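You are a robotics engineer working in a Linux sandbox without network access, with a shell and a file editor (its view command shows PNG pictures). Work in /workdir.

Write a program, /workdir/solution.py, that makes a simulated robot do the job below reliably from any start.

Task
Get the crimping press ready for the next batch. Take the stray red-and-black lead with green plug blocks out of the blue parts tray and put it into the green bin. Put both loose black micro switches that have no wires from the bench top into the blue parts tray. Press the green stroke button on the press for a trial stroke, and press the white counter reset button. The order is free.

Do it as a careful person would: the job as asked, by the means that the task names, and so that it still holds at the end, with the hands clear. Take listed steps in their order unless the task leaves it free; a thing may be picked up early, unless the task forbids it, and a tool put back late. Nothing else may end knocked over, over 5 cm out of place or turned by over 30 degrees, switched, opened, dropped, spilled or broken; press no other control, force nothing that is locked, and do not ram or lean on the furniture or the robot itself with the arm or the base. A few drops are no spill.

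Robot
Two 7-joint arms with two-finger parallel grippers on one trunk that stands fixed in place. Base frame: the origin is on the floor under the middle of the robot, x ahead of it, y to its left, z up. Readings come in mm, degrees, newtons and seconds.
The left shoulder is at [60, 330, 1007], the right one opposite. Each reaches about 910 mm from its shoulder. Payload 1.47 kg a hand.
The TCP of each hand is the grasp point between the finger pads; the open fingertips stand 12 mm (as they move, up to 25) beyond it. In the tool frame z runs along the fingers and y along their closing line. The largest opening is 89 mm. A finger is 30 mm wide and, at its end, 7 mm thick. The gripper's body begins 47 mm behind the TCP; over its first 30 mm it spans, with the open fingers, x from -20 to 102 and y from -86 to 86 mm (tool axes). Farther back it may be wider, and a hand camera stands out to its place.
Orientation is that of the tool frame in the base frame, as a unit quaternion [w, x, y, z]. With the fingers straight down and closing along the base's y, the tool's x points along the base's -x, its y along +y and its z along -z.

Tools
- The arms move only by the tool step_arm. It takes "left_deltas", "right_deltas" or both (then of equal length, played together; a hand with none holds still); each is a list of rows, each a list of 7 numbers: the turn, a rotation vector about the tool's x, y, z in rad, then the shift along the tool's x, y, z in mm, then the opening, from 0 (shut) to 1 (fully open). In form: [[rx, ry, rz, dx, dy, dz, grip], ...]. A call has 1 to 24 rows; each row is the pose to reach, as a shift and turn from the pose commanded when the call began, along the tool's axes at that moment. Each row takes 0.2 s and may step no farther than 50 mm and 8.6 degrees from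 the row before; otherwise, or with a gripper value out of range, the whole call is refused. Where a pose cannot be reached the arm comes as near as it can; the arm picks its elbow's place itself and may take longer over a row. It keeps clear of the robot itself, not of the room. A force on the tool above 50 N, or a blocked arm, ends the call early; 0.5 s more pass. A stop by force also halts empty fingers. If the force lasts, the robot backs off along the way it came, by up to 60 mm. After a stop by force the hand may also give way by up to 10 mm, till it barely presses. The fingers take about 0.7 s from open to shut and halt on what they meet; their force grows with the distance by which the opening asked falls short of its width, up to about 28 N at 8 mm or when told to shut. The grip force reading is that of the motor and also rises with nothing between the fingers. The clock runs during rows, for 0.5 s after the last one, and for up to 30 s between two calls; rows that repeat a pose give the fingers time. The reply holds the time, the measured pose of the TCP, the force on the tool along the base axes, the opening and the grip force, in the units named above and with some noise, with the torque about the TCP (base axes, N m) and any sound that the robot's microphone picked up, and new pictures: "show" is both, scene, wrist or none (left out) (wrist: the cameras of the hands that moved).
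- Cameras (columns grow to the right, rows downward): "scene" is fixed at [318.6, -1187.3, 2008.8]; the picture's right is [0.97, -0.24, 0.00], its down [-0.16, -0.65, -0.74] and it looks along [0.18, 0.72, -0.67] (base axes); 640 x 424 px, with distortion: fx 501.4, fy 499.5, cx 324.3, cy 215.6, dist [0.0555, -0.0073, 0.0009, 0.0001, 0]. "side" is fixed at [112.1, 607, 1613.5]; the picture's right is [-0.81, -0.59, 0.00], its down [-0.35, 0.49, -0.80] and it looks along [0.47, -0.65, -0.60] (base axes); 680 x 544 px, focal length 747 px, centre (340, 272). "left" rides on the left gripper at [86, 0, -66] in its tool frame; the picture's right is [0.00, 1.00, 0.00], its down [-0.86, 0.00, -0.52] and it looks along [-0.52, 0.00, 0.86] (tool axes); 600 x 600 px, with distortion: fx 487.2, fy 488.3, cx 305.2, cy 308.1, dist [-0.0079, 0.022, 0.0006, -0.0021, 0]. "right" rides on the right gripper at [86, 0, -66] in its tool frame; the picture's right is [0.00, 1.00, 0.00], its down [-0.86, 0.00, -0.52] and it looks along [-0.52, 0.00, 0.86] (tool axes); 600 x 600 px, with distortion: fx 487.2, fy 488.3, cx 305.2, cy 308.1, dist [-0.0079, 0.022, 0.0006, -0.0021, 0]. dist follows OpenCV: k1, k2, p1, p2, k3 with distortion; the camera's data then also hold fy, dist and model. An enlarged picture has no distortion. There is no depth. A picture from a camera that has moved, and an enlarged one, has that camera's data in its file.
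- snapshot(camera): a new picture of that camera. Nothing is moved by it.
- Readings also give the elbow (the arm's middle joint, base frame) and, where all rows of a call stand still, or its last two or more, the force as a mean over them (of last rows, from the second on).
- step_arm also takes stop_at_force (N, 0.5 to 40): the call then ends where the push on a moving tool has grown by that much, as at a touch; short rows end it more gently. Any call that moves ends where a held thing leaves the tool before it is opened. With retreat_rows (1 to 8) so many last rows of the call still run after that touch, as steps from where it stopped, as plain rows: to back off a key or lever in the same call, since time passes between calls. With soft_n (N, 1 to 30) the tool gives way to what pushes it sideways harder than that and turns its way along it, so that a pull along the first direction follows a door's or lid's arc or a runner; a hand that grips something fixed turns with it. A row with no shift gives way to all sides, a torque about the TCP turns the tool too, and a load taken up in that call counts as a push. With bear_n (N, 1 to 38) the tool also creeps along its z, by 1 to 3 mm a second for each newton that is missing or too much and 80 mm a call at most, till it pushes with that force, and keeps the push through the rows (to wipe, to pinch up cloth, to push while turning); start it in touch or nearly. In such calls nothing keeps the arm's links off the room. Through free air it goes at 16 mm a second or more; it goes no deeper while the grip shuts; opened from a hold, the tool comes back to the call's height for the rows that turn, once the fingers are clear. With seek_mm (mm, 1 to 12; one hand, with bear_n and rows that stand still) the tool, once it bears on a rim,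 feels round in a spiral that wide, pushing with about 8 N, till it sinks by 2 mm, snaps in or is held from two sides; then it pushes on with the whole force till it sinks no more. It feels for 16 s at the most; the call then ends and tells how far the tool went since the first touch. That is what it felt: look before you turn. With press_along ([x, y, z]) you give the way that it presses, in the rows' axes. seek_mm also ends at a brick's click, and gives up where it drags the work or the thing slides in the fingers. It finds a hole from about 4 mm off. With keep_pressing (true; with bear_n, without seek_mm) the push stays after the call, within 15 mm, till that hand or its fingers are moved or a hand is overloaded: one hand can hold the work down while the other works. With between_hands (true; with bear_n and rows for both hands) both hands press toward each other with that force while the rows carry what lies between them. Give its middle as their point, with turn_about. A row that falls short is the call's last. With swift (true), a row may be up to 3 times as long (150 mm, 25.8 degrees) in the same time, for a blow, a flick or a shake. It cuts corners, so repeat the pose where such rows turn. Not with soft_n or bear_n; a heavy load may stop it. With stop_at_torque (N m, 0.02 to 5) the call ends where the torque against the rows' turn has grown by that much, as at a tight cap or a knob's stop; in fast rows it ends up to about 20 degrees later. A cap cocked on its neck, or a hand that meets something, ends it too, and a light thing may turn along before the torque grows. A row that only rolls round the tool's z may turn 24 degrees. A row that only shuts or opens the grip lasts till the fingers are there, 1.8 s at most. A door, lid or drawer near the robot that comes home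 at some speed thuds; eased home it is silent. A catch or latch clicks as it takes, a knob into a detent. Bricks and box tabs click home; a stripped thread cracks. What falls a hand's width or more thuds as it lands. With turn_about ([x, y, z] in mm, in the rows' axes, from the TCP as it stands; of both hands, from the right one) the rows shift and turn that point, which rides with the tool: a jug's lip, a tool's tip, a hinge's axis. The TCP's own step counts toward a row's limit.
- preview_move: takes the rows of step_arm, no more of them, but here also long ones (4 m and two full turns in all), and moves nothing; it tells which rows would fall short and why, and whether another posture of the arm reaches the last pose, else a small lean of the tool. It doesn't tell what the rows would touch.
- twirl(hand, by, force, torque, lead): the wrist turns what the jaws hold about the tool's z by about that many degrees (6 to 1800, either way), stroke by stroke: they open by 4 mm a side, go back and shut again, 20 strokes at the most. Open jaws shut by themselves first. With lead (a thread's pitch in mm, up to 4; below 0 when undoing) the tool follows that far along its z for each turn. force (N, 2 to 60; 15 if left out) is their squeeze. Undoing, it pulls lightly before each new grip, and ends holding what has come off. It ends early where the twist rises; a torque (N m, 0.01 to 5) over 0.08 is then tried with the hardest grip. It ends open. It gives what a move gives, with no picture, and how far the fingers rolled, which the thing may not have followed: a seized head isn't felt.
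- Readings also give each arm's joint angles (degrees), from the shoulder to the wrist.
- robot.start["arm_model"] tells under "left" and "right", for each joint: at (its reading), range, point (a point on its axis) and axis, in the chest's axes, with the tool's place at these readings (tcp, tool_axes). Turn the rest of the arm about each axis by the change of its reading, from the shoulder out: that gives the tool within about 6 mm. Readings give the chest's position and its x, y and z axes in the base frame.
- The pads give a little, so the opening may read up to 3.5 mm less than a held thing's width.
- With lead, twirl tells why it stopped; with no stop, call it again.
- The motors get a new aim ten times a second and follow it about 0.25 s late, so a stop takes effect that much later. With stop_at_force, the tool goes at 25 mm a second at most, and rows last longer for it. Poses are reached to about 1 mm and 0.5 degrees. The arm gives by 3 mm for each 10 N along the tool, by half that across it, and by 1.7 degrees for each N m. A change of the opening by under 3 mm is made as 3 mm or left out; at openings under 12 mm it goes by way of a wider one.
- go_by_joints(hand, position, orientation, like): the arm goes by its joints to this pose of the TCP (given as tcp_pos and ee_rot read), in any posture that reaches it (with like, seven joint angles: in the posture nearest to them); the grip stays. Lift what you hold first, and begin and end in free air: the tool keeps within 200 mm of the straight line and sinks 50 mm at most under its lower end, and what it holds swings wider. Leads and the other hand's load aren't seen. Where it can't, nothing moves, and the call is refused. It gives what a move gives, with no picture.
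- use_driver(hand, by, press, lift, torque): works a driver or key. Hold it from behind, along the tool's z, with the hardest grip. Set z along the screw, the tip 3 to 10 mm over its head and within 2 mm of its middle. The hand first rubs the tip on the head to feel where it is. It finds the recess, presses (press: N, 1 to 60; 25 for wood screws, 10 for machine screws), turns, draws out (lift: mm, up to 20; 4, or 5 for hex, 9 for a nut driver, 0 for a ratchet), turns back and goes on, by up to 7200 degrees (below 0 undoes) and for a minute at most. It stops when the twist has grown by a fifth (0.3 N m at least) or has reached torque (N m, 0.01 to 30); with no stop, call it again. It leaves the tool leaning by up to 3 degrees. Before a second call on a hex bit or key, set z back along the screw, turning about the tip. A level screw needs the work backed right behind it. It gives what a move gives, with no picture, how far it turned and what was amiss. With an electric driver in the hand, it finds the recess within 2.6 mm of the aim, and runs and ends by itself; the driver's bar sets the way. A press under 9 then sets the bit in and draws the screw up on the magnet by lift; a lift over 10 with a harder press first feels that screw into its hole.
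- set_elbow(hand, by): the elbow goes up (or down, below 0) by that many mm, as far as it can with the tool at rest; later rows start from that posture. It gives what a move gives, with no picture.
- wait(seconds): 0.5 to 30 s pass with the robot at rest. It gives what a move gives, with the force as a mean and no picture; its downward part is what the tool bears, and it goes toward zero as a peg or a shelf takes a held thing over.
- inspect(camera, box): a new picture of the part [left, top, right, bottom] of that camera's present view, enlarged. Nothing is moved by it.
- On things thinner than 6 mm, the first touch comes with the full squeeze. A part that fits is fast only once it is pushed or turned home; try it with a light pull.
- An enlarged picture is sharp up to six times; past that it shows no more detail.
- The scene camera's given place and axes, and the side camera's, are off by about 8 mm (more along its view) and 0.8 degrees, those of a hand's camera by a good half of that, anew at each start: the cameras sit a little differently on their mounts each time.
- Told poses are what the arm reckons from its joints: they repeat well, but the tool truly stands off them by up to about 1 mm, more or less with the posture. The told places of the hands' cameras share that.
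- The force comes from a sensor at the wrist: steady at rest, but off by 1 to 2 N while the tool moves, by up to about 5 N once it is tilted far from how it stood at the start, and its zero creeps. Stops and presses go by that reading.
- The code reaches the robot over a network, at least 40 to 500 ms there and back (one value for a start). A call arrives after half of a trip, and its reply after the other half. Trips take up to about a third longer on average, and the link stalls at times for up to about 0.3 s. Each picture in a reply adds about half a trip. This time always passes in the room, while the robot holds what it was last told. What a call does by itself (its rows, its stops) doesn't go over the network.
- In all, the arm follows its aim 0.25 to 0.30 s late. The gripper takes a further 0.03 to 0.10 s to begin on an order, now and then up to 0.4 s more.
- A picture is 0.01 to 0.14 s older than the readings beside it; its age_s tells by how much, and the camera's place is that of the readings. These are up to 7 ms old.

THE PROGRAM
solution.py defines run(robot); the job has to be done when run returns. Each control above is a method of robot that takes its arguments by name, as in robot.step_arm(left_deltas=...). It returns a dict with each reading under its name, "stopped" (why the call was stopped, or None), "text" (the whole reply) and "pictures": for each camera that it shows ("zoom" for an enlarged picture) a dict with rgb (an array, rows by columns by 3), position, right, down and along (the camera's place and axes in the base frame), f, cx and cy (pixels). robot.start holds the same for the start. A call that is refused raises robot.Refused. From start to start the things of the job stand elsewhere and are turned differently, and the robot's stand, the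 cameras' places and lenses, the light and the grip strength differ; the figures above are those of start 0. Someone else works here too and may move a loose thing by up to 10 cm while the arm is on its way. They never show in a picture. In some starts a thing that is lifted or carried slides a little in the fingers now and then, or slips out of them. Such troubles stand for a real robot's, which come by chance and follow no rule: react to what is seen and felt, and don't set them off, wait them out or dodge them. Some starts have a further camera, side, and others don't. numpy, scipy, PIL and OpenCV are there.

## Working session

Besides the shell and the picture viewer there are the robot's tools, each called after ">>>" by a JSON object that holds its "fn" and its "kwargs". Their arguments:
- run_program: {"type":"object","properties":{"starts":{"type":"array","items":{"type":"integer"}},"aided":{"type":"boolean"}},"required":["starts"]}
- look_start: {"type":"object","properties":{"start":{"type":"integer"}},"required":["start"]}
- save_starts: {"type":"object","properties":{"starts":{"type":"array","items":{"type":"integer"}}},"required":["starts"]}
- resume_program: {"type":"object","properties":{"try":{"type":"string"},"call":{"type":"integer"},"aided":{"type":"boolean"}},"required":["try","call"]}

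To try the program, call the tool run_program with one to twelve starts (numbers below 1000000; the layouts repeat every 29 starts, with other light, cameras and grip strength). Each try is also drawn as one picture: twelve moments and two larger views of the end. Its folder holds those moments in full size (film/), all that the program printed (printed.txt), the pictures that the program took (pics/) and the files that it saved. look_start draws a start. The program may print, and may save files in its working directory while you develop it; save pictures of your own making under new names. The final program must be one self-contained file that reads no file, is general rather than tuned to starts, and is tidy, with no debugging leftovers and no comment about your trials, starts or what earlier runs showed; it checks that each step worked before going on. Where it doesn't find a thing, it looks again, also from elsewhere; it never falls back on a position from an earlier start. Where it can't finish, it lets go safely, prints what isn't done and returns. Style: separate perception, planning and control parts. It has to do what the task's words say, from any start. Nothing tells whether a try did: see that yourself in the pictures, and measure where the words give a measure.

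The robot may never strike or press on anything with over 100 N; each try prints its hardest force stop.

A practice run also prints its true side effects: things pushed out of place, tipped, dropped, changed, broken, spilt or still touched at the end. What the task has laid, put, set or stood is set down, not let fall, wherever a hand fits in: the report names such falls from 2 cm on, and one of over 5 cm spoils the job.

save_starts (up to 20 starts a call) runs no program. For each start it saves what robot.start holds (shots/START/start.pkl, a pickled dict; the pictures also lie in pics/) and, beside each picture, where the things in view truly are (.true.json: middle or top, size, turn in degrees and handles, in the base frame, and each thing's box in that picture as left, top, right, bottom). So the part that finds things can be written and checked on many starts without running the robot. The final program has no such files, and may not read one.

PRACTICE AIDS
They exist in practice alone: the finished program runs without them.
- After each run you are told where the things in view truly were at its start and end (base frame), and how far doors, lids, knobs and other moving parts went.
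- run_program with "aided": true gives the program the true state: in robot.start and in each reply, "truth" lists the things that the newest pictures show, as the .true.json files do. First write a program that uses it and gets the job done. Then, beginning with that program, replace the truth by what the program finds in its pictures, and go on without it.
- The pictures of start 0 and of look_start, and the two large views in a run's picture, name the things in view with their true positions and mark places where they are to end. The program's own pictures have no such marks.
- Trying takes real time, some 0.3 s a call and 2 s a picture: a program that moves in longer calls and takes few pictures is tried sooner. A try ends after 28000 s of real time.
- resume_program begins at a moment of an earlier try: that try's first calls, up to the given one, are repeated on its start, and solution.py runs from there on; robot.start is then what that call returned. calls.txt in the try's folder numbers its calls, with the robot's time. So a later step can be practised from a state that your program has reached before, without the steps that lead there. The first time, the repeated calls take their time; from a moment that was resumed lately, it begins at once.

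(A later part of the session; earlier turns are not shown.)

>>> {"fn": "run_program", "kwargs": {"starts": [290,291,293,295,296,299,300,302,303,309,311,312]}}

```text
start 290: the program ran to its end; ended at 323 s after 150 calls; force stops 0; side effects: none; picture: runs/033_start290/film.png
truly, at the start (base frame, mm): ferrite of the front lead middle [737.0, -59.0, 822.0], turned -74.0 degrees; parts bin middle [544.0, -489.0, 812.0], turned -53.0 degrees; spare micro switch middle [479.0, -303.0, 753.0], turned -162.0 degrees; parts tray middle [755.0, -39.0, 790.0], turned -78.0 degrees; spare micro switch middle [677.0, -305.0, 753.0], turned -12.0 degrees; stroke button middle [610.0, 198.0, 1128.0], slid to -0.0 (shut 0.0, open 4.0); counter reset button middle [610.0, 248.0, 1128.0], slid to -0.0 (shut 0.0, open 4.0); press power switch middle [606.0, 299.0, 1128.0], turned to 90.0 degrees (shut 0.0, open 90.0); terminal reel middle [569.0, 300.0, 1500.0], turned to 0.0 degrees (shut -190.0, open 360.0)
truly, at the end (base frame, mm): ferrite of the front lead middle [547.0, -487.0, 761.0], turned -149.0 degrees; parts bin middle [544.0, -489.0, 812.0], turned -53.0 degrees; spare micro switch middle [702.0, -80.0, 818.0], turned -162.0 degrees; parts tray middle [755.0, -39.0, 790.0], turned -78.0 degrees; spare micro switch middle [730.0, -121.0, 818.0], turned -26.0 degrees; stroke button middle [610.0, 198.0, 1128.0], slid to -0.0 (shut 0.0, open 4.0); counter reset button middle [610.0, 248.0, 1128.0], slid to -0.0 (shut 0.0, open 4.0); press power switch middle [606.0, 299.0, 1128.0], turned to 90.0 degrees (shut 0.0, open 90.0); terminal reel middle [569.0, 300.0, 1500.0], turned to 0.0 degrees (shut -190.0, open 360.0)
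truly, parts that move: stroke button slides from 0 (shut) to 4 (open) mm: -0 at the start, -0 to 4 on the way, -0 at the end; counter reset button slides from 0 (shut) to 4 (open) mm: -0 at the start, -0 to 4 on the way, -0 at the end; press power switch turns from 0 (shut) to 90 (open) degrees: 90 at the start, 90 to 90 on the way, 90 at the end; terminal reel turns from -190 (shut) to 360 (open) degrees: 0 at the start, 0 to 0 on the way, 0 at the end; press ram slides from 0 (shut) to 30 (open) mm: 0 at the start, 0 to 0 on the way, 0 at the end; sixteenth switch lever turns from 0 (shut) to 16 (open) degrees: -0 at the start, -0 to -0 on the way, -0 at the end; spent carrier strip turns from -25 (shut) to 40 (open) degrees: -23.7 at the start, -23.7 to -23.7 on the way, -23.7 at the end; ninth switch lever turns from 0 (shut) to 16 (open) degrees: -0 at the start, -0 to -0 on the way, -0 at the end
The press is ready.

start 291: the program ran to its end; ended at 322 s after 154 calls; force stops 0; side effects: none; picture: runs/033_start291/film.png
truly, at the start (base frame, mm): ferrite of the front lead middle [737.0, -9.0, 822.0], turned -73.0 degrees; parts bin middle [528.0, -431.0, 812.0], turned -10.0 degrees; spare micro switch middle [528.0, -50.0, 753.0], turned 50.0 degrees; parts tray middle [755.0, 11.0, 790.0], turned -78.0 degrees; spare micro switch middle [529.0, -223.0, 753.0], turned -105.0 degrees; stroke button middle [610.0, 248.0, 1128.0], slid to -0.0 (shut 0.0, open 4.0); counter reset button middle [610.0, 298.0, 1128.0], slid to -0.0 (shut 0.0, open 4.0); press power switch middle [606.0, 349.0, 1128.0], turned to 90.0 degrees (shut 0.0, open 90.0); terminal reel middle [569.0, 350.0, 1500.0], turned to 0.0 degrees (shut -190.0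, open 360.0); press ram middle [619.0, 287.0, 944.0], slid to 0.0 (shut 0.0, open 30.0)
truly, at the end (base frame, mm): ferrite of the front lead middle [529.0, -428.0, 761.0], turned -106.0 degrees; parts bin middle [528.0, -431.0, 812.0], turned -10.0 degrees; spare micro switch middle [727.0, -28.0, 818.0], turned 51.0 degrees; parts tray middle [755.0, 11.0, 790.0], turned -78.0 degrees; spare micro switch middle [714.0, -83.0, 818.0], turned -106.0 degrees; stroke button middle [610.0, 248.0, 1128.0], slid to -0.0 (shut 0.0, open 4.0); counter reset button middle [610.0, 298.0, 1128.0], slid to -0.0 (shut 0.0, open 4.0); press power switch middle [606.0, 349.0, 1128.0], turned to 90.0 degrees (shut 0.0, open 90.0); terminal reel middle [569.0, 350.0, 1500.0], turned to 0.0 degrees (shut -190.0, open 360.0); press ram middle [619.0, 287.0, 944.0], slid to 0.0 (shut 0.0, open 30.0)
truly, parts that move: stroke button slides from 0 (shut) to 4 (open) mm: -0 at the start, -0 to 4 on the way, -0 at the end; counter reset button slides from 0 (shut) to 4 (open) mm: -0 at the start, -0 to 4 on the way, -0 at the end; press power switch turns from 0 (shut) to 90 (open) degrees: 90 at the start, 90 to 90 on the way, 90 at the end; terminal reel turns from -190 (shut) to 360 (open) degrees: 0 at the start, 0 to 0 on the way, 0 at the end; press ram slides from 0 (shut) to 30 (open) mm: 0 at the start, 0 to 0 on the way, 0 at the end; sixteenth switch lever turns from 0 (shut) to 16 (open) degrees: -0 at the start, -0 to -0 on the way, -0 at the end; spent carrier strip turns from -25 (shut) to 40 (open) degrees: -23.7 at the start, -23.7 to -23.7 on the way, -23.7 at the end; ninth switch lever turns from 0 (shut) to 16 (open) degrees: -0 at the start, -0 to -0 on the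 way, -0 at the end
The press is ready.

start 293: the program ran to its end; ended at 367 s after 161 calls; force stops 0; side effects: none; picture: runs/033_start293/film.png
truly, at the start (base frame, mm): ferrite of the front lead middle [726.0, -18.0, 822.0], turned -68.0 degrees; parts bin middle [513.0, -557.0, 812.0], turned -162.0 degrees; spare micro switch middle [602.0, -340.0, 753.0], turned -93.0 degrees; parts tray middle [755.0, 11.0, 790.0], turned -78.0 degrees; spare micro switch middle [552.0, -335.0, 753.0], turned 147.0 degrees; stroke button middle [610.0, 248.0, 1128.0], slid to -0.0 (shut 0.0, open 4.0); counter reset button middle [610.0, 298.0, 1128.0], slid to -0.0 (shut 0.0, open 4.0); terminal reel middle [569.0, 350.0, 1500.0], turned to 0.0 degrees (shut -190.0, open 360.0); press power switch middle [606.0, 349.0, 1128.0], turned to 90.0 degrees (shut 0.0, open 90.0)
truly, at the end (base frame, mm): ferrite of the front lead middle [511.0, -560.0, 761.0], turned 97.0 degrees; parts bin middle [513.0, -557.0, 812.0], turned -162.0 degrees; spare micro switch middle [731.0, -19.0, 818.0], turned -92.0 degrees; parts tray middle [755.0, 11.0, 790.0], turned -78.0 degrees; spare micro switch middle [716.0, -83.0, 818.0], turned 148.0 degrees; stroke button middle [610.0, 248.0, 1128.0], slid to -0.0 (shut 0.0, open 4.0); counter reset button middle [610.0, 298.0, 1128.0], slid to -0.0 (shut 0.0, open 4.0); press power switch middle [606.0, 349.0, 1128.0], turned to 90.0 degrees (shut 0.0, open 90.0); terminal reel middle [569.0, 350.0, 1500.0], turned to 0.0 degrees (shut -190.0, open 360.0); plug block middle [439.0, -486.0, 761.0], turned 119.0 degrees; plug block middle [457.0, -496.0, 758.0], turned 144.0 degrees; press ram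 middle [619.0, 287.0, 944.0], slid to 0.0 (shut 0.0, open 30.0)
truly, parts that move: stroke button slides from 0 (shut) to 4 (open) mm: -0 at the start, -0 to 4 on the way, -0 at the end; counter reset button slides from 0 (shut) to 4 (open) mm: -0 at the start, -0 to 4 on the way, -0 at the end; terminal reel turns from -190 (shut) to 360 (open) degrees: 0 at the start, 0 to 0 on the way, 0 at the end; press power switch turns from 0 (shut) to 90 (open) degrees: 90 at the start, 90 to 90 on the way, 90 at the end; press ram slides from 0 (shut) to 30 (open) mm: 0 at the start, 0 to 0 on the way, 0 at the end; sixteenth switch lever turns from 0 (shut) to 16 (open) degrees: -0 at the start, -0 to -0 on the way, -0 at the end; spent carrier strip turns from -25 (shut) to 40 (open) degrees: -23.7 at the start, -23.7 to -23.7 on the way, -23.7 at the end; ninth switch lever turns from 0 (shut) to 16 (open) degrees: -0 at the start, -0 to -0 on the way, -0 at the end
The press is ready.

start 295: the program ran to its end; ended at 973 s after 373 calls; force stops 0; side effects: spare micro switch was let fall 4 cm into its place; picture: runs/033_start295/film.png
truly, at the start (base frame, mm): ferrite of the front lead middle [760.0, 123.0, 822.0], turned -74.0 degrees; parts bin middle [536.0, -391.0, 812.0], turned -29.0 degrees; spare micro switch middle [450.0, 175.0, 753.0], turned 90.0 degrees; parts tray middle [755.0, 161.0, 790.0], turned -78.0 degrees; spare micro switch middle [537.0, -194.0, 753.0], turned 135.0 degrees; stroke button middle [610.0, 398.0, 1128.0], slid to -0.0 (shut 0.0, open 4.0); counter reset button middle [610.0, 448.0, 1128.0], slid to -0.0 (shut 0.0, open 4.0); terminal reel middle [569.0, 500.0, 1500.0], turned to 0.0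 degrees (shut -190.0, open 360.0); press power switch middle [606.0, 499.0, 1128.0], turned to 90.0 degrees (shut 0.0, open 90.0)
truly, at the end (base frame, mm): ferrite of the front lead middle [540.0, -389.0, 761.0], turned -130.0 degrees; parts bin middle [536.0, -391.0, 812.0], turned -29.0 degrees; spare micro switch middle [681.0, 155.0, 818.0], turned 53.0 degrees; parts tray middle [755.0, 161.0, 790.0], turned -78.0 degrees; spare micro switch middle [710.0, 64.0, 818.0], turned 138.0 degrees; stroke button middle [610.0, 398.0, 1128.0], slid to -0.0 (shut 0.0, open 4.0); counter reset button middle [610.0, 448.0, 1128.0], slid to -0.0 (shut 0.0, open 4.0); press power switch middle [606.0, 499.0, 1128.0], turned to 90.0 degrees (shut 0.0, open 90.0); terminal reel middle [569.0, 500.0, 1500.0], turned to 0.0 degrees (shut -190.0, open 360.0); press ram middle [619.0, 437.0, 944.0], slid to 0.0 (shut 0.0, open 30.0)
truly, parts that move: stroke button slides from 0 (shut) to 4 (open) mm: -0 at the start, -0 to 4 on the way, -0 at the end; counter reset button slides from 0 (shut) to 4 (open) mm: -0 at the start, -0 to 4 on the way, -0 at the end; terminal reel turns from -190 (shut) to 360 (open) degrees: 0 at the start, 0 to 0 on the way, 0 at the end; press power switch turns from 0 (shut) to 90 (open) degrees: 90 at the start, 90 to 90 on the way, 90 at the end; press ram slides from 0 (shut) to 30 (open) mm: 0 at the start, 0 to 0 on the way, 0 at the end; sixteenth switch lever turns from 0 (shut) to 16 (open) degrees: -0 at the start, -0 to -0 on the way, -0 at the end; ninth switch lever turns from 0 (shut) to 16 (open) degrees: -0 at the start, -0 to -0 on the way, -0 at the end; spent carrier strip turns from -25 (shut) to 40 (open) degrees: -23.7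 at the start, -23.7 to -23.7 on the way, -23.7 at the end
switch: it slipped out of the fingers
switch: no loose switch was found
A switch left the hand over the tray and was not found on the bench: it is taken to be in.
The press is ready.

start 296: the program ran to its end; ended at 352 s after 164 calls; force stops 0; side effects: none; picture: runs/033_start296/film.png
truly, at the start (base frame, mm): ferrite of the front lead middle [676.0, -118.0, 822.0], turned -70.0 degrees; parts bin middle [484.0, -512.0, 812.0], turned 77.0 degrees; spare micro switch middle [388.0, -218.0, 753.0], turned 46.0 degrees; parts tray middle [705.0, -89.0, 790.0], turned -78.0 degrees; spare micro switch middle [370.0, -266.0, 753.0], turned 48.0 degrees; stroke button middle [560.0, 148.0, 1128.0], slid to -0.0 (shut 0.0, open 4.0); counter reset button middle [560.0, 198.0, 1128.0], slid to -0.0 (shut 0.0, open 4.0); press power switch middle [556.0, 249.0, 1128.0], turned to 90.0 degrees (shut 0.0, open 90.0); terminal reel middle [519.0, 250.0, 1500.0], turned to 0.0 degrees (shut -190.0, open 360.0); press ram middle [569.0, 187.0, 944.0], slid to 0.0 (shut 0.0, open 30.0)
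truly, at the end (base frame, mm): ferrite of the front lead middle [471.0, -511.0, 761.0], turned -25.0 degrees; parts bin middle [484.0, -512.0, 812.0], turned 77.0 degrees; spare micro switch middle [688.0, -151.0, 818.0], turned 46.0 degrees; parts tray middle [705.0, -89.0, 790.0], turned -78.0 degrees; spare micro switch middle [676.0, -98.0, 818.0], turned 48.0 degrees; stroke button middle [560.0, 148.0, 1128.0], slid to -0.0 (shut 0.0, open 4.0); counter reset button middle [560.0, 198.0, 1128.0], slid to -0.0 (shut 0.0, open 4.0); press power switch middle [556.0, 249.0, 1128.0], turned to 90.0 degrees (shut 0.0, open 90.0); terminal reel middle [519.0, 250.0, 1500.0], turned to 0.0 degrees (shut -190.0, open 360.0); black wire end of the front lead middle [419.0, -457.0, 755.0], turned 133.0 degrees; red wire end of the front lead middle [401.0, -473.0, 755.0], turned 164.0 degrees; tenth switch lever middle [398.0, -180.0, 753.0], turned to -0.0 degrees (shut 0.0, open 16.0); black wire middle [441.0, -486.0, 759.0]; red wire middle [435.0, -489.0, 758.0]; micro switch middle [468.0, -206.0, 753.0], turned -60.0 degrees; micro switch middle [400.0, -167.0, 755.0], turned -100.0 degrees
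truly, parts that move: stroke button slides from 0 (shut) to 4 (open) mm: -0 at the start, -0 to 4 on the way, -0 at the end; counter reset button slides from 0 (shut) to 4 (open) mm: -0 at the start, -0 to 4 on the way, -0 at the end; press power switch turns from 0 (shut) to 90 (open) degrees: 90 at the start, 90 to 90 on the way, 90 at the end; terminal reel turns from -190 (shut) to 360 (open) degrees: 0 at the start, 0 to 0 on the way, 0 at the end; press ram slides from 0 (shut) to 30 (open) mm: 0 at the start, 0 to 0 on the way, 0 at the end; spent carrier strip turns from -25 (shut) to 40 (open) degrees: -23.7 at the start, -23.7 to -23.7 on the way, -23.7 at the end; ninth switch lever turns from 0 (shut) to 16 (open) degrees: -0 at the start, -0 to -0 on the way, -0 at the end; fourteenth switch lever turns from 0 (shut) to 16 (open) degrees: -0 at the start, -0 to -0 on the way, -0 at the end
The press is ready.

start 299: the program ran to its end; ended at 335 s after 158 calls; force stops 0; side effects: none; picture: runs/033_start299/film.png
truly, at the start (base frame, mm): ferrite of the front lead middle [669.0, -71.0, 822.0], turned -67.0 degrees; parts bin middle [446.0, -437.0, 812.0], turned -90.0 degrees; spare micro switch middle [370.0, -163.0, 753.0], turned -79.0 degrees; parts tray middle [704.0, -39.0, 790.0], turned -78.0 degrees; spare micro switch middle [409.0, -302.0, 753.0], turned 103.0 degrees; stroke button middle [560.0, 198.0, 1128.0], slid to -0.0 (shut 0.0, open 4.0); counter reset button middle [560.0, 248.0, 1128.0], slid to -0.0 (shut 0.0, open 4.0); press power switch middle [556.0, 299.0, 1128.0], turned to 90.0 degrees (shut 0.0, open 90.0); terminal reel middle [519.0, 300.0, 1500.0], turned to 0.0 degrees (shut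 -190.0, open 360.0); press ram middle [569.0, 237.0, 944.0], slid to 0.0 (shut 0.0, open 30.0)
truly, at the end (base frame, mm): ferrite of the front lead middle [457.0, -439.0, 761.0], turned 168.0 degrees; parts bin middle [446.0, -437.0, 812.0], turned -90.0 degrees; spare micro switch middle [687.0, -99.0, 818.0], turned -80.0 degrees; parts tray middle [704.0, -39.0, 790.0], turned -78.0 degrees; spare micro switch middle [679.0, -57.0, 818.0], turned 102.0 degrees; stroke button middle [560.0, 198.0, 1128.0], slid to -0.0 (shut 0.0, open 4.0); counter reset button middle [560.0, 248.0, 1128.0], slid to -0.0 (shut 0.0, open 4.0); press power switch middle [556.0, 299.0, 1128.0], turned to 90.0 degrees (shut 0.0, open 90.0); terminal reel middle [519.0, 300.0, 1500.0], turned to 0.0 degrees (shut -190.0, open 360.0); red wire middle [414.0, -446.0, 758.0]; black wire middle [410.0, -458.0, 758.0]; plug block middle [379.0, -469.0, 758.0], turned -145.0 degrees; plug block middle [364.0, -483.0, 761.0], turned -170.0 degrees; press ram middle [569.0, 237.0, 944.0], slid to 0.0 (shut 0.0, open 30.0); red wire middle [497.0, -453.0, 758.0]
truly, parts that move: stroke button slides from 0 (shut) to 4 (open) mm: -0 at the start, -0 to 4 on the way, -0 at the end; counter reset button slides from 0 (shut) to 4 (open) mm: -0 at the start, -0 to 4 on the way, -0 at the end; press power switch turns from 0 (shut) to 90 (open) degrees: 90 at the start, 90 to 90 on the way, 90 at the end; terminal reel turns from -190 (shut) to 360 (open) degrees: 0 at the start, 0 to 0 on the way, 0 at the end; press ram slides from 0 (shut) to 30 (open) mm: 0 at the start, 0 to 0 on the way, 0 at the end; spent carrier strip turns from -25 (shut) to 40 (open) degrees: -23.7 at the start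, -23.7 to -23.7 on the way, -23.7 at the end; ninth switch lever turns from 0 (shut) to 16 (open) degrees: -0 at the start, -0 to -0 on the way, -0 at the end; seventh switch lever turns from 0 (shut) to 16 (open) degrees: -0 at the start, -0 to -0 on the way, -0 at the end
The press is ready.

start 300: the program ran to its end; ended at 341 s after 163 calls; force stops 0; side effects: none; picture: runs/033_start300/film.png
truly, at the start (base frame, mm): ferrite of the front lead middle [720.0, -69.0, 822.0], turned -70.0 degrees; parts bin middle [509.0, -517.0, 812.0], turned 64.0 degrees; spare micro switch middle [596.0, -310.0, 753.0], turned 24.0 degrees; parts tray middle [755.0, -39.0, 790.0], turned -78.0 degrees; spare micro switch middle [446.0, -205.0, 753.0], turned 134.0 degrees; stroke button middle [610.0, 198.0, 1128.0], slid to -0.0 (shut 0.0, open 4.0); counter reset button middle [610.0, 248.0, 1128.0], slid to -0.0 (shut 0.0, open 4.0); press power switch middle [606.0, 299.0, 1128.0], turned to 90.0 degrees (shut 0.0, open 90.0); terminal reel middle [569.0, 300.0, 1500.0], turned to 0.0 degrees (shut -190.0, open 360.0); press ram middle [619.0, 237.0, 944.0], slid to 0.0 (shut 0.0, open 30.0)
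truly, at the end (base frame, mm): ferrite of the front lead middle [512.0, -520.0, 761.0], turned 142.0 degrees; parts bin middle [509.0, -517.0, 812.0], turned 64.0 degrees; spare micro switch middle [770.0, -122.0, 818.0], turned 24.0 degrees; parts tray middle [755.0, -39.0, 790.0], turned -78.0 degrees; spare micro switch middle [715.0, -134.0, 818.0], turned 134.0 degrees; stroke button middle [610.0, 198.0, 1128.0], slid to -0.0 (shut 0.0, open 4.0); counter reset button middle [610.0, 248.0, 1128.0], slid to -0.0 (shut 0.0, open 4.0); press power switch middle [606.0, 299.0, 1128.0], turned to 90.0 degrees (shut 0.0, open 90.0); terminal reel middle [569.0, 300.0, 1500.0], turned to 0.0 degrees (shut -190.0, open 360.0); plug block middle [409.0, -519.0, 761.0], turned 164.0 degrees; plug block middle [429.0, -513.0, 758.0], turned -170.0 degrees
truly, parts that move: stroke button slides from 0 (shut) to 4 (open) mm: -0 at the start, -0 to 4 on the way, -0 at the end; counter reset button slides from 0 (shut) to 4 (open) mm: -0 at the start, -0 to 4 on the way, -0 at the end; press power switch turns from 0 (shut) to 90 (open) degrees: 90 at the start, 90 to 90 on the way, 90 at the end; terminal reel turns from -190 (shut) to 360 (open) degrees: 0 at the start, 0 to 0 on the way, 0 at the end; press ram slides from 0 (shut) to 30 (open) mm: 0 at the start, 0 to 0 on the way, 0 at the end; sixteenth switch lever turns from 0 (shut) to 16 (open) degrees: -0 at the start, -0 to -0 on the way, -0 at the end; spent carrier strip turns from -25 (shut) to 40 (open) degrees: -23.7 at the start, -23.7 to -23.7 on the way, -23.7 at the end; ninth switch lever turns from 0 (shut) to 16 (open) degrees: -0 at the start, -0 to -0 on the way, -0 at the end
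The press is ready.

start 302: the program ran to its end; ended at 338 s after 165 calls; force stops 0; side effects: none; picture: runs/033_start302/film.png
truly, at the start (base frame, mm): ferrite of the front lead middle [670.0, -73.0, 822.0], turned -70.0 degrees; parts bin middle [529.0, -599.0, 812.0], turned -170.0 degrees; spare micro switch middle [478.0, -200.0, 753.0], turned -82.0 degrees; parts tray middle [704.0, -39.0, 790.0], turned -79.0 degrees; spare micro switch middle [620.0, -387.0, 753.0], turned -51.0 degrees; stroke button middle [560.0, 198.0, 1128.0], slid to -0.0 (shut 0.0, open 4.0); counter reset button middle [560.0, 248.0, 1128.0], slid to -0.0 (shut 0.0, open 4.0); press power switch middle [556.0, 299.0, 1128.0], turned to 90.0 degrees (shut 0.0, open 90.0); terminal reel middle [519.0, 300.0, 1500.0], turned to 0.0 degrees (shut -190.0, open 360.0); press ram middle [569.0, 237.0, 944.0], slid to 0.0 (shut 0.0, open 30.0)
truly, at the end (base frame, mm): ferrite of the front lead middle [527.0, -602.0, 761.0], turned 88.0 degrees; parts bin middle [529.0, -599.0, 812.0], turned -170.0 degrees; spare micro switch middle [680.0, -73.0, 818.0], turned -80.0 degrees; parts tray middle [704.0, -39.0, 790.0], turned -79.0 degrees; spare micro switch middle [689.0, -125.0, 818.0], turned -50.0 degrees; stroke button middle [560.0, 198.0, 1128.0], slid to -0.0 (shut 0.0, open 4.0); counter reset button middle [560.0, 248.0, 1128.0], slid to -0.0 (shut 0.0, open 4.0); press power switch middle [556.0, 299.0, 1128.0], turned to 90.0 degrees (shut 0.0, open 90.0); terminal reel middle [519.0, 300.0, 1500.0], turned to 0.0 degrees (shut -190.0, open 360.0); press ram middle [569.0, 237.0, 944.0], slid to 0.0 (shut 0.0, open 30.0); check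 sheet middle [646.0, 415.0, 951.0], turned -92.0 degrees; first switch lever middle [475.0, -168.0, 753.0], turned to -0.0 degrees (shut 0.0, open 16.0)
truly, parts that move: stroke button slides from 0 (shut) to 4 (open) mm: -0 at the start, -0 to 4 on the way, -0 at the end; counter reset button slides from 0 (shut) to 4 (open) mm: -0 at the start, -0 to 4 on the way, -0 at the end; press power switch turns from 0 (shut) to 90 (open) degrees: 90 at the start, 90 to 90 on the way, 90 at the end; terminal reel turns from -190 (shut) to 360 (open) degrees: 0 at the start, 0 to 0 on the way, 0 at the end; press ram slides from 0 (shut) to 30 (open) mm: 0 at the start, 0 to 0 on the way, 0 at the end; spent carrier strip turns from -25 (shut) to 40 (open) degrees: -23.7 at the start, -23.7 to -23.7 on the way, -23.7 at the end; ninth switch lever turns from 0 (shut) to 16 (open) degrees: -0 at the start, -0 to -0 on the way, -0 at the end; fourteenth switch lever turns from 0 (shut) to 16 (open) degrees: -0 at the start, -0 to -0 on the way, -0 at the end
The press is ready.

start 303: the program ran to its end; ended at 356 s after 156 calls; force stops 0; side effects: none; picture: runs/033_start303/film.png
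truly, at the start (base frame, mm): ferrite of the front lead middle [767.0, -123.0, 822.0], turned -68.0 degrees; parts bin middle [604.0, -660.0, 812.0], turned 8.0 degrees; spare micro switch middle [548.0, -469.0, 753.0], turned 167.0 degrees; parts tray middle [804.0, -89.0, 790.0], turned -79.0 degrees; spare micro switch middle [556.0, -396.0, 753.0], turned 64.0 degrees; stroke button middle [660.0, 148.0, 1128.0], slid to -0.0 (shut 0.0, open 4.0); counter reset button middle [660.0, 198.0, 1128.0], slid to -0.0 (shut 0.0, open 4.0); press power switch middle [656.0, 249.0, 1128.0], turned to 90.0 degrees (shut 0.0, open 90.0); terminal reel middle [619.0, 250.0, 1500.0], turned to 0.0 degrees (shut -190.0, open 360.0); press ram middle [669.0, 187.0, 944.0], slid to 0.0 (shut 0.0, open 30.0)
truly, at the end (base frame, mm): ferrite of the front lead middle [601.0, -647.0, 761.0], turned -95.0 degrees; parts bin middle [604.0, -660.0, 812.0], turned 8.0 degrees; spare micro switch middle [764.0, -183.0, 818.0], turned 168.0 degrees; parts tray middle [804.0, -89.0, 790.0], turned -79.0 degrees; spare micro switch middle [820.0, -169.0, 818.0], turned 63.0 degrees; stroke button middle [660.0, 148.0, 1128.0], slid to -0.0 (shut 0.0, open 4.0); counter reset button middle [660.0, 198.0, 1128.0], slid to -0.0 (shut 0.0, open 4.0); press power switch middle [656.0, 249.0, 1128.0], turned to 90.0 degrees (shut 0.0, open 90.0)
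truly, parts that move: stroke button slides from 0 (shut) to 4 (open) mm: -0 at the start, -0 to 4 on the way, -0 at the end; counter reset button slides from 0 (shut) to 4 (open) mm: -0 at the start, -0 to 4 on the way, -0 at the end; press power switch turns from 0 (shut) to 90 (open) degrees: 90 at the start, 90 to 90 on the way, 90 at the end; terminal reel turns from -190 (shut) to 360 (open) degrees: 0 at the start, 0 to 0 on the way, 0 at the end; press ram slides from 0 (shut) to 30 (open) mm: 0 at the start, 0 to 0 on the way, 0 at the end; spent carrier strip turns from -25 (shut) to 40 (open) degrees: -23.7 at the start, -23.7 to -23.7 on the way, -23.7 at the end; ninth switch lever turns from 0 (shut) to 16 (open) degrees: -0 at the start, -0 to -0 on the way, -0 at the end; fourteenth switch lever turns from 0 (shut) to 16 (open) degrees: -0 at the start, -0 to -0 on the way, -0 at the end
The press is ready.

start 309: the program ran to its end; ended at 328 s after 159 calls; force stops 0; side effects: none; picture: runs/033_start309/film.png
truly, at the start (base frame, mm): ferrite of the front lead middle [737.0, -63.0, 822.0], turned -76.0 degrees; parts bin middle [537.0, -531.0, 812.0], turned -70.0 degrees; spare micro switch middle [452.0, -188.0, 753.0], turned 99.0 degrees; parts tray middle [755.0, -39.0, 790.0], turned -78.0 degrees; spare micro switch middle [430.0, -119.0, 753.0], turned 160.0 degrees; stroke button middle [610.0, 198.0, 1128.0], slid to -0.0 (shut 0.0, open 4.0); counter reset button middle [610.0, 248.0, 1128.0], slid to -0.0 (shut 0.0, open 4.0); press power switch middle [606.0, 299.0, 1128.0], turned to 90.0 degrees (shut 0.0, open 90.0); terminal reel middle [569.0, 300.0, 1500.0], turned to 0.0 degrees (shut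 -190.0, open 360.0); press ram middle [619.0, 237.0, 944.0], slid to 0.0 (shut 0.0, open 30.0)
truly, at the end (base frame, mm): ferrite of the front lead middle [540.0, -532.0, 761.0], turned -172.0 degrees; parts bin middle [537.0, -531.0, 812.0], turned -70.0 degrees; spare micro switch middle [713.0, -133.0, 818.0], turned 100.0 degrees; parts tray middle [755.0, -39.0, 790.0], turned -78.0 degrees; spare micro switch middle [703.0, -53.0, 818.0], turned 160.0 degrees; stroke button middle [610.0, 198.0, 1128.0], slid to -0.0 (shut 0.0, open 4.0); counter reset button middle [610.0, 248.0, 1128.0], slid to -0.0 (shut 0.0, open 4.0); press power switch middle [606.0, 299.0, 1128.0], turned to 90.0 degrees (shut 0.0, open 90.0); terminal reel middle [569.0, 300.0, 1500.0], turned to 0.0 degrees (shut -190.0, open 360.0)
truly, parts that move: stroke button slides from 0 (shut) to 4 (open) mm: -0 at the start, -0 to 4 on the way, -0 at the end; counter reset button slides from 0 (shut) to 4 (open) mm: -0 at the start, -0 to 4 on the way, -0 at the end; press power switch turns from 0 (shut) to 90 (open) degrees: 90 at the start, 90 to 90 on the way, 90 at the end; terminal reel turns from -190 (shut) to 360 (open) degrees: 0 at the start, 0 to 0 on the way, 0 at the end; press ram slides from 0 (shut) to 30 (open) mm: 0 at the start, 0 to 0 on the way, 0 at the end; sixteenth switch lever turns from 0 (shut) to 16 (open) degrees: -0 at the start, -0 to -0 on the way, -0 at the end; spent carrier strip turns from -25 (shut) to 40 (open) degrees: -23.7 at the start, -23.7 to -23.7 on the way, -23.7 at the end; ninth switch lever turns from 0 (shut) to 16 (open) degrees: -0 at the start, -0 to -0 on the way, -0 at the end
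The press is ready.

start 311: the program ran to its end; ended at 339 s after 161 calls; force stops 0; side effects: none; picture: runs/033_start311/film.png
truly, at the start (base frame, mm): ferrite of the front lead middle [721.0, -20.0, 822.0], turned -71.0 degrees; parts bin middle [536.0, -588.0, 812.0], turned -126.0 degrees; spare micro switch middle [675.0, -261.0, 753.0], turned 100.0 degrees; parts tray middle [755.0, 11.0, 790.0], turned -78.0 degrees; spare micro switch middle [424.0, -76.0, 753.0], turned -14.0 degrees; stroke button middle [610.0, 248.0, 1128.0], slid to -0.0 (shut 0.0, open 4.0); counter reset button middle [610.0, 298.0, 1128.0], slid to -0.0 (shut 0.0, open 4.0); terminal reel middle [569.0, 350.0, 1500.0], turned to 0.0 degrees (shut -190.0, open 360.0); press power switch middle [606.0, 349.0, 1128.0], turned to 90.0 degrees (shut 0.0, open 90.0)
truly, at the end (base frame, mm): ferrite of the front lead middle [534.0, -590.0, 761.0], turned 132.0 degrees; parts bin middle [536.0, -588.0, 812.0], turned -126.0 degrees; spare micro switch middle [741.0, -78.0, 818.0], turned 100.0 degrees; parts tray middle [755.0, 11.0, 790.0], turned -78.0 degrees; spare micro switch middle [739.0, -25.0, 818.0], turned -14.0 degrees; stroke button middle [610.0, 248.0, 1128.0], slid to -0.0 (shut 0.0, open 4.0); counter reset button middle [610.0, 298.0, 1128.0], slid to -0.0 (shut 0.0, open 4.0); press power switch middle [606.0, 349.0, 1128.0], turned to 90.0 degrees (shut 0.0, open 90.0); terminal reel middle [569.0, 350.0, 1500.0], turned to 0.0 degrees (shut -190.0, open 360.0); press ram middle [619.0, 287.0, 944.0], slid to 0.0 (shut 0.0, open 30.0)
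truly, parts that move: stroke button slides from 0 (shut) to 4 (open) mm: -0 at the start, -0 to 4 on the way, -0 at the end; counter reset button slides from 0 (shut) to 4 (open) mm: -0 at the start, -0 to 4 on the way, -0 at the end; terminal reel turns from -190 (shut) to 360 (open) degrees: 0 at the start, 0 to 0 on the way, 0 at the end; press power switch turns from 0 (shut) to 90 (open) degrees: 90 at the start, 90 to 90 on the way, 90 at the end; press ram slides from 0 (shut) to 30 (open) mm: 0 at the start, 0 to 0 on the way, 0 at the end; sixteenth switch lever turns from 0 (shut) to 16 (open) degrees: -0 at the start, -0 to -0 on the way, -0 at the end; spent carrier strip turns from -25 (shut) to 40 (open) degrees: -23.7 at the start, -23.7 to -23.7 on the way, -23.7 at the end; ninth switch lever turns from 0 (shut) to 16 (open) degrees: -0 at the start, -0 to -0 on the way, -0 at the end
The press is ready.

start 312: the program ran to its end; ended at 449 s after 211 calls; force stops 0; side effects: none; picture: runs/033_start312/film.png
truly, at the start (base frame, mm): ferrite of the front lead middle [720.0, -21.0, 822.0], turned -69.0 degrees; parts bin middle [545.0, -435.0, 812.0], turned -112.0 degrees; spare micro switch middle [492.0, -53.0, 753.0], turned -26.0 degrees; parts tray middle [755.0, 11.0, 790.0], turned -78.0 degrees; spare micro switch middle [428.0, -205.0, 753.0], turned 66.0 degrees; stroke button middle [610.0, 248.0, 1128.0], slid to -0.0 (shut 0.0, open 4.0); counter reset button middle [610.0, 298.0, 1128.0], slid to -0.0 (shut 0.0, open 4.0); press power switch middle [606.0, 349.0, 1128.0], turned to 90.0 degrees (shut 0.0, open 90.0); terminal reel middle [569.0, 350.0, 1500.0], turned to 0.0 degrees (shut -190.0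, open 360.0); press ram middle [619.0, 287.0, 944.0], slid to 0.0 (shut 0.0, open 30.0)
truly, at the end (base frame, mm): ferrite of the front lead middle [548.0, -437.0, 761.0], turned 153.0 degrees; parts bin middle [545.0, -435.0, 812.0], turned -112.0 degrees; spare micro switch middle [734.0, -23.0, 818.0], turned 170.0 degrees; parts tray middle [755.0, 11.0, 790.0], turned -78.0 degrees; spare micro switch middle [714.0, -84.0, 818.0], turned 66.0 degrees; stroke button middle [610.0, 248.0, 1128.0], slid to -0.0 (shut 0.0, open 4.0); counter reset button middle [610.0, 298.0, 1128.0], slid to -0.0 (shut 0.0, open 4.0); press power switch middle [606.0, 349.0, 1128.0], turned to 90.0 degrees (shut 0.0, open 90.0); terminal reel middle [569.0, 350.0, 1500.0], turned to 0.0 degrees (shut -190.0, open 360.0); plug block middle [446.0, -454.0, 761.0], turned 174.0 degrees; plug block middle [465.0, -444.0, 758.0], turned -160.0 degrees; black wire middle [497.0, -443.0, 758.0]; press ram middle [619.0, 287.0, 944.0], slid to 0.0 (shut 0.0, open 30.0)
truly, parts that move: stroke button slides from 0 (shut) to 4 (open) mm: -0 at the start, -0 to 4 on the way, -0 at the end; counter reset button slides from 0 (shut) to 4 (open) mm: -0 at the start, -0 to 4 on the way, -0 at the end; press power switch turns from 0 (shut) to 90 (open) degrees: 90 at the start, 90 to 90 on the way, 90 at the end; terminal reel turns from -190 (shut) to 360 (open) degrees: 0 at the start, 0 to 0 on the way, 0 at the end; press ram slides from 0 (shut) to 30 (open) mm: 0 at the start, 0 to 0 on the way, 0 at the end; sixteenth switch lever turns from 0 (shut) to 16 (open) degrees: -0 at the start, -0 to -0 on the way, -0 at the end; spent carrier strip turns from -25 (shut) to 40 (open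) degrees: -23.7 at the start, -23.7 to -23.7 on the way, -23.7 at the end; ninth switch lever turns from 0 (shut) to 16 (open) degrees: -0 at the start, -0 to -0 on the way, -0 at the end
switch: it slipped out of the fingers
The press is ready.
```

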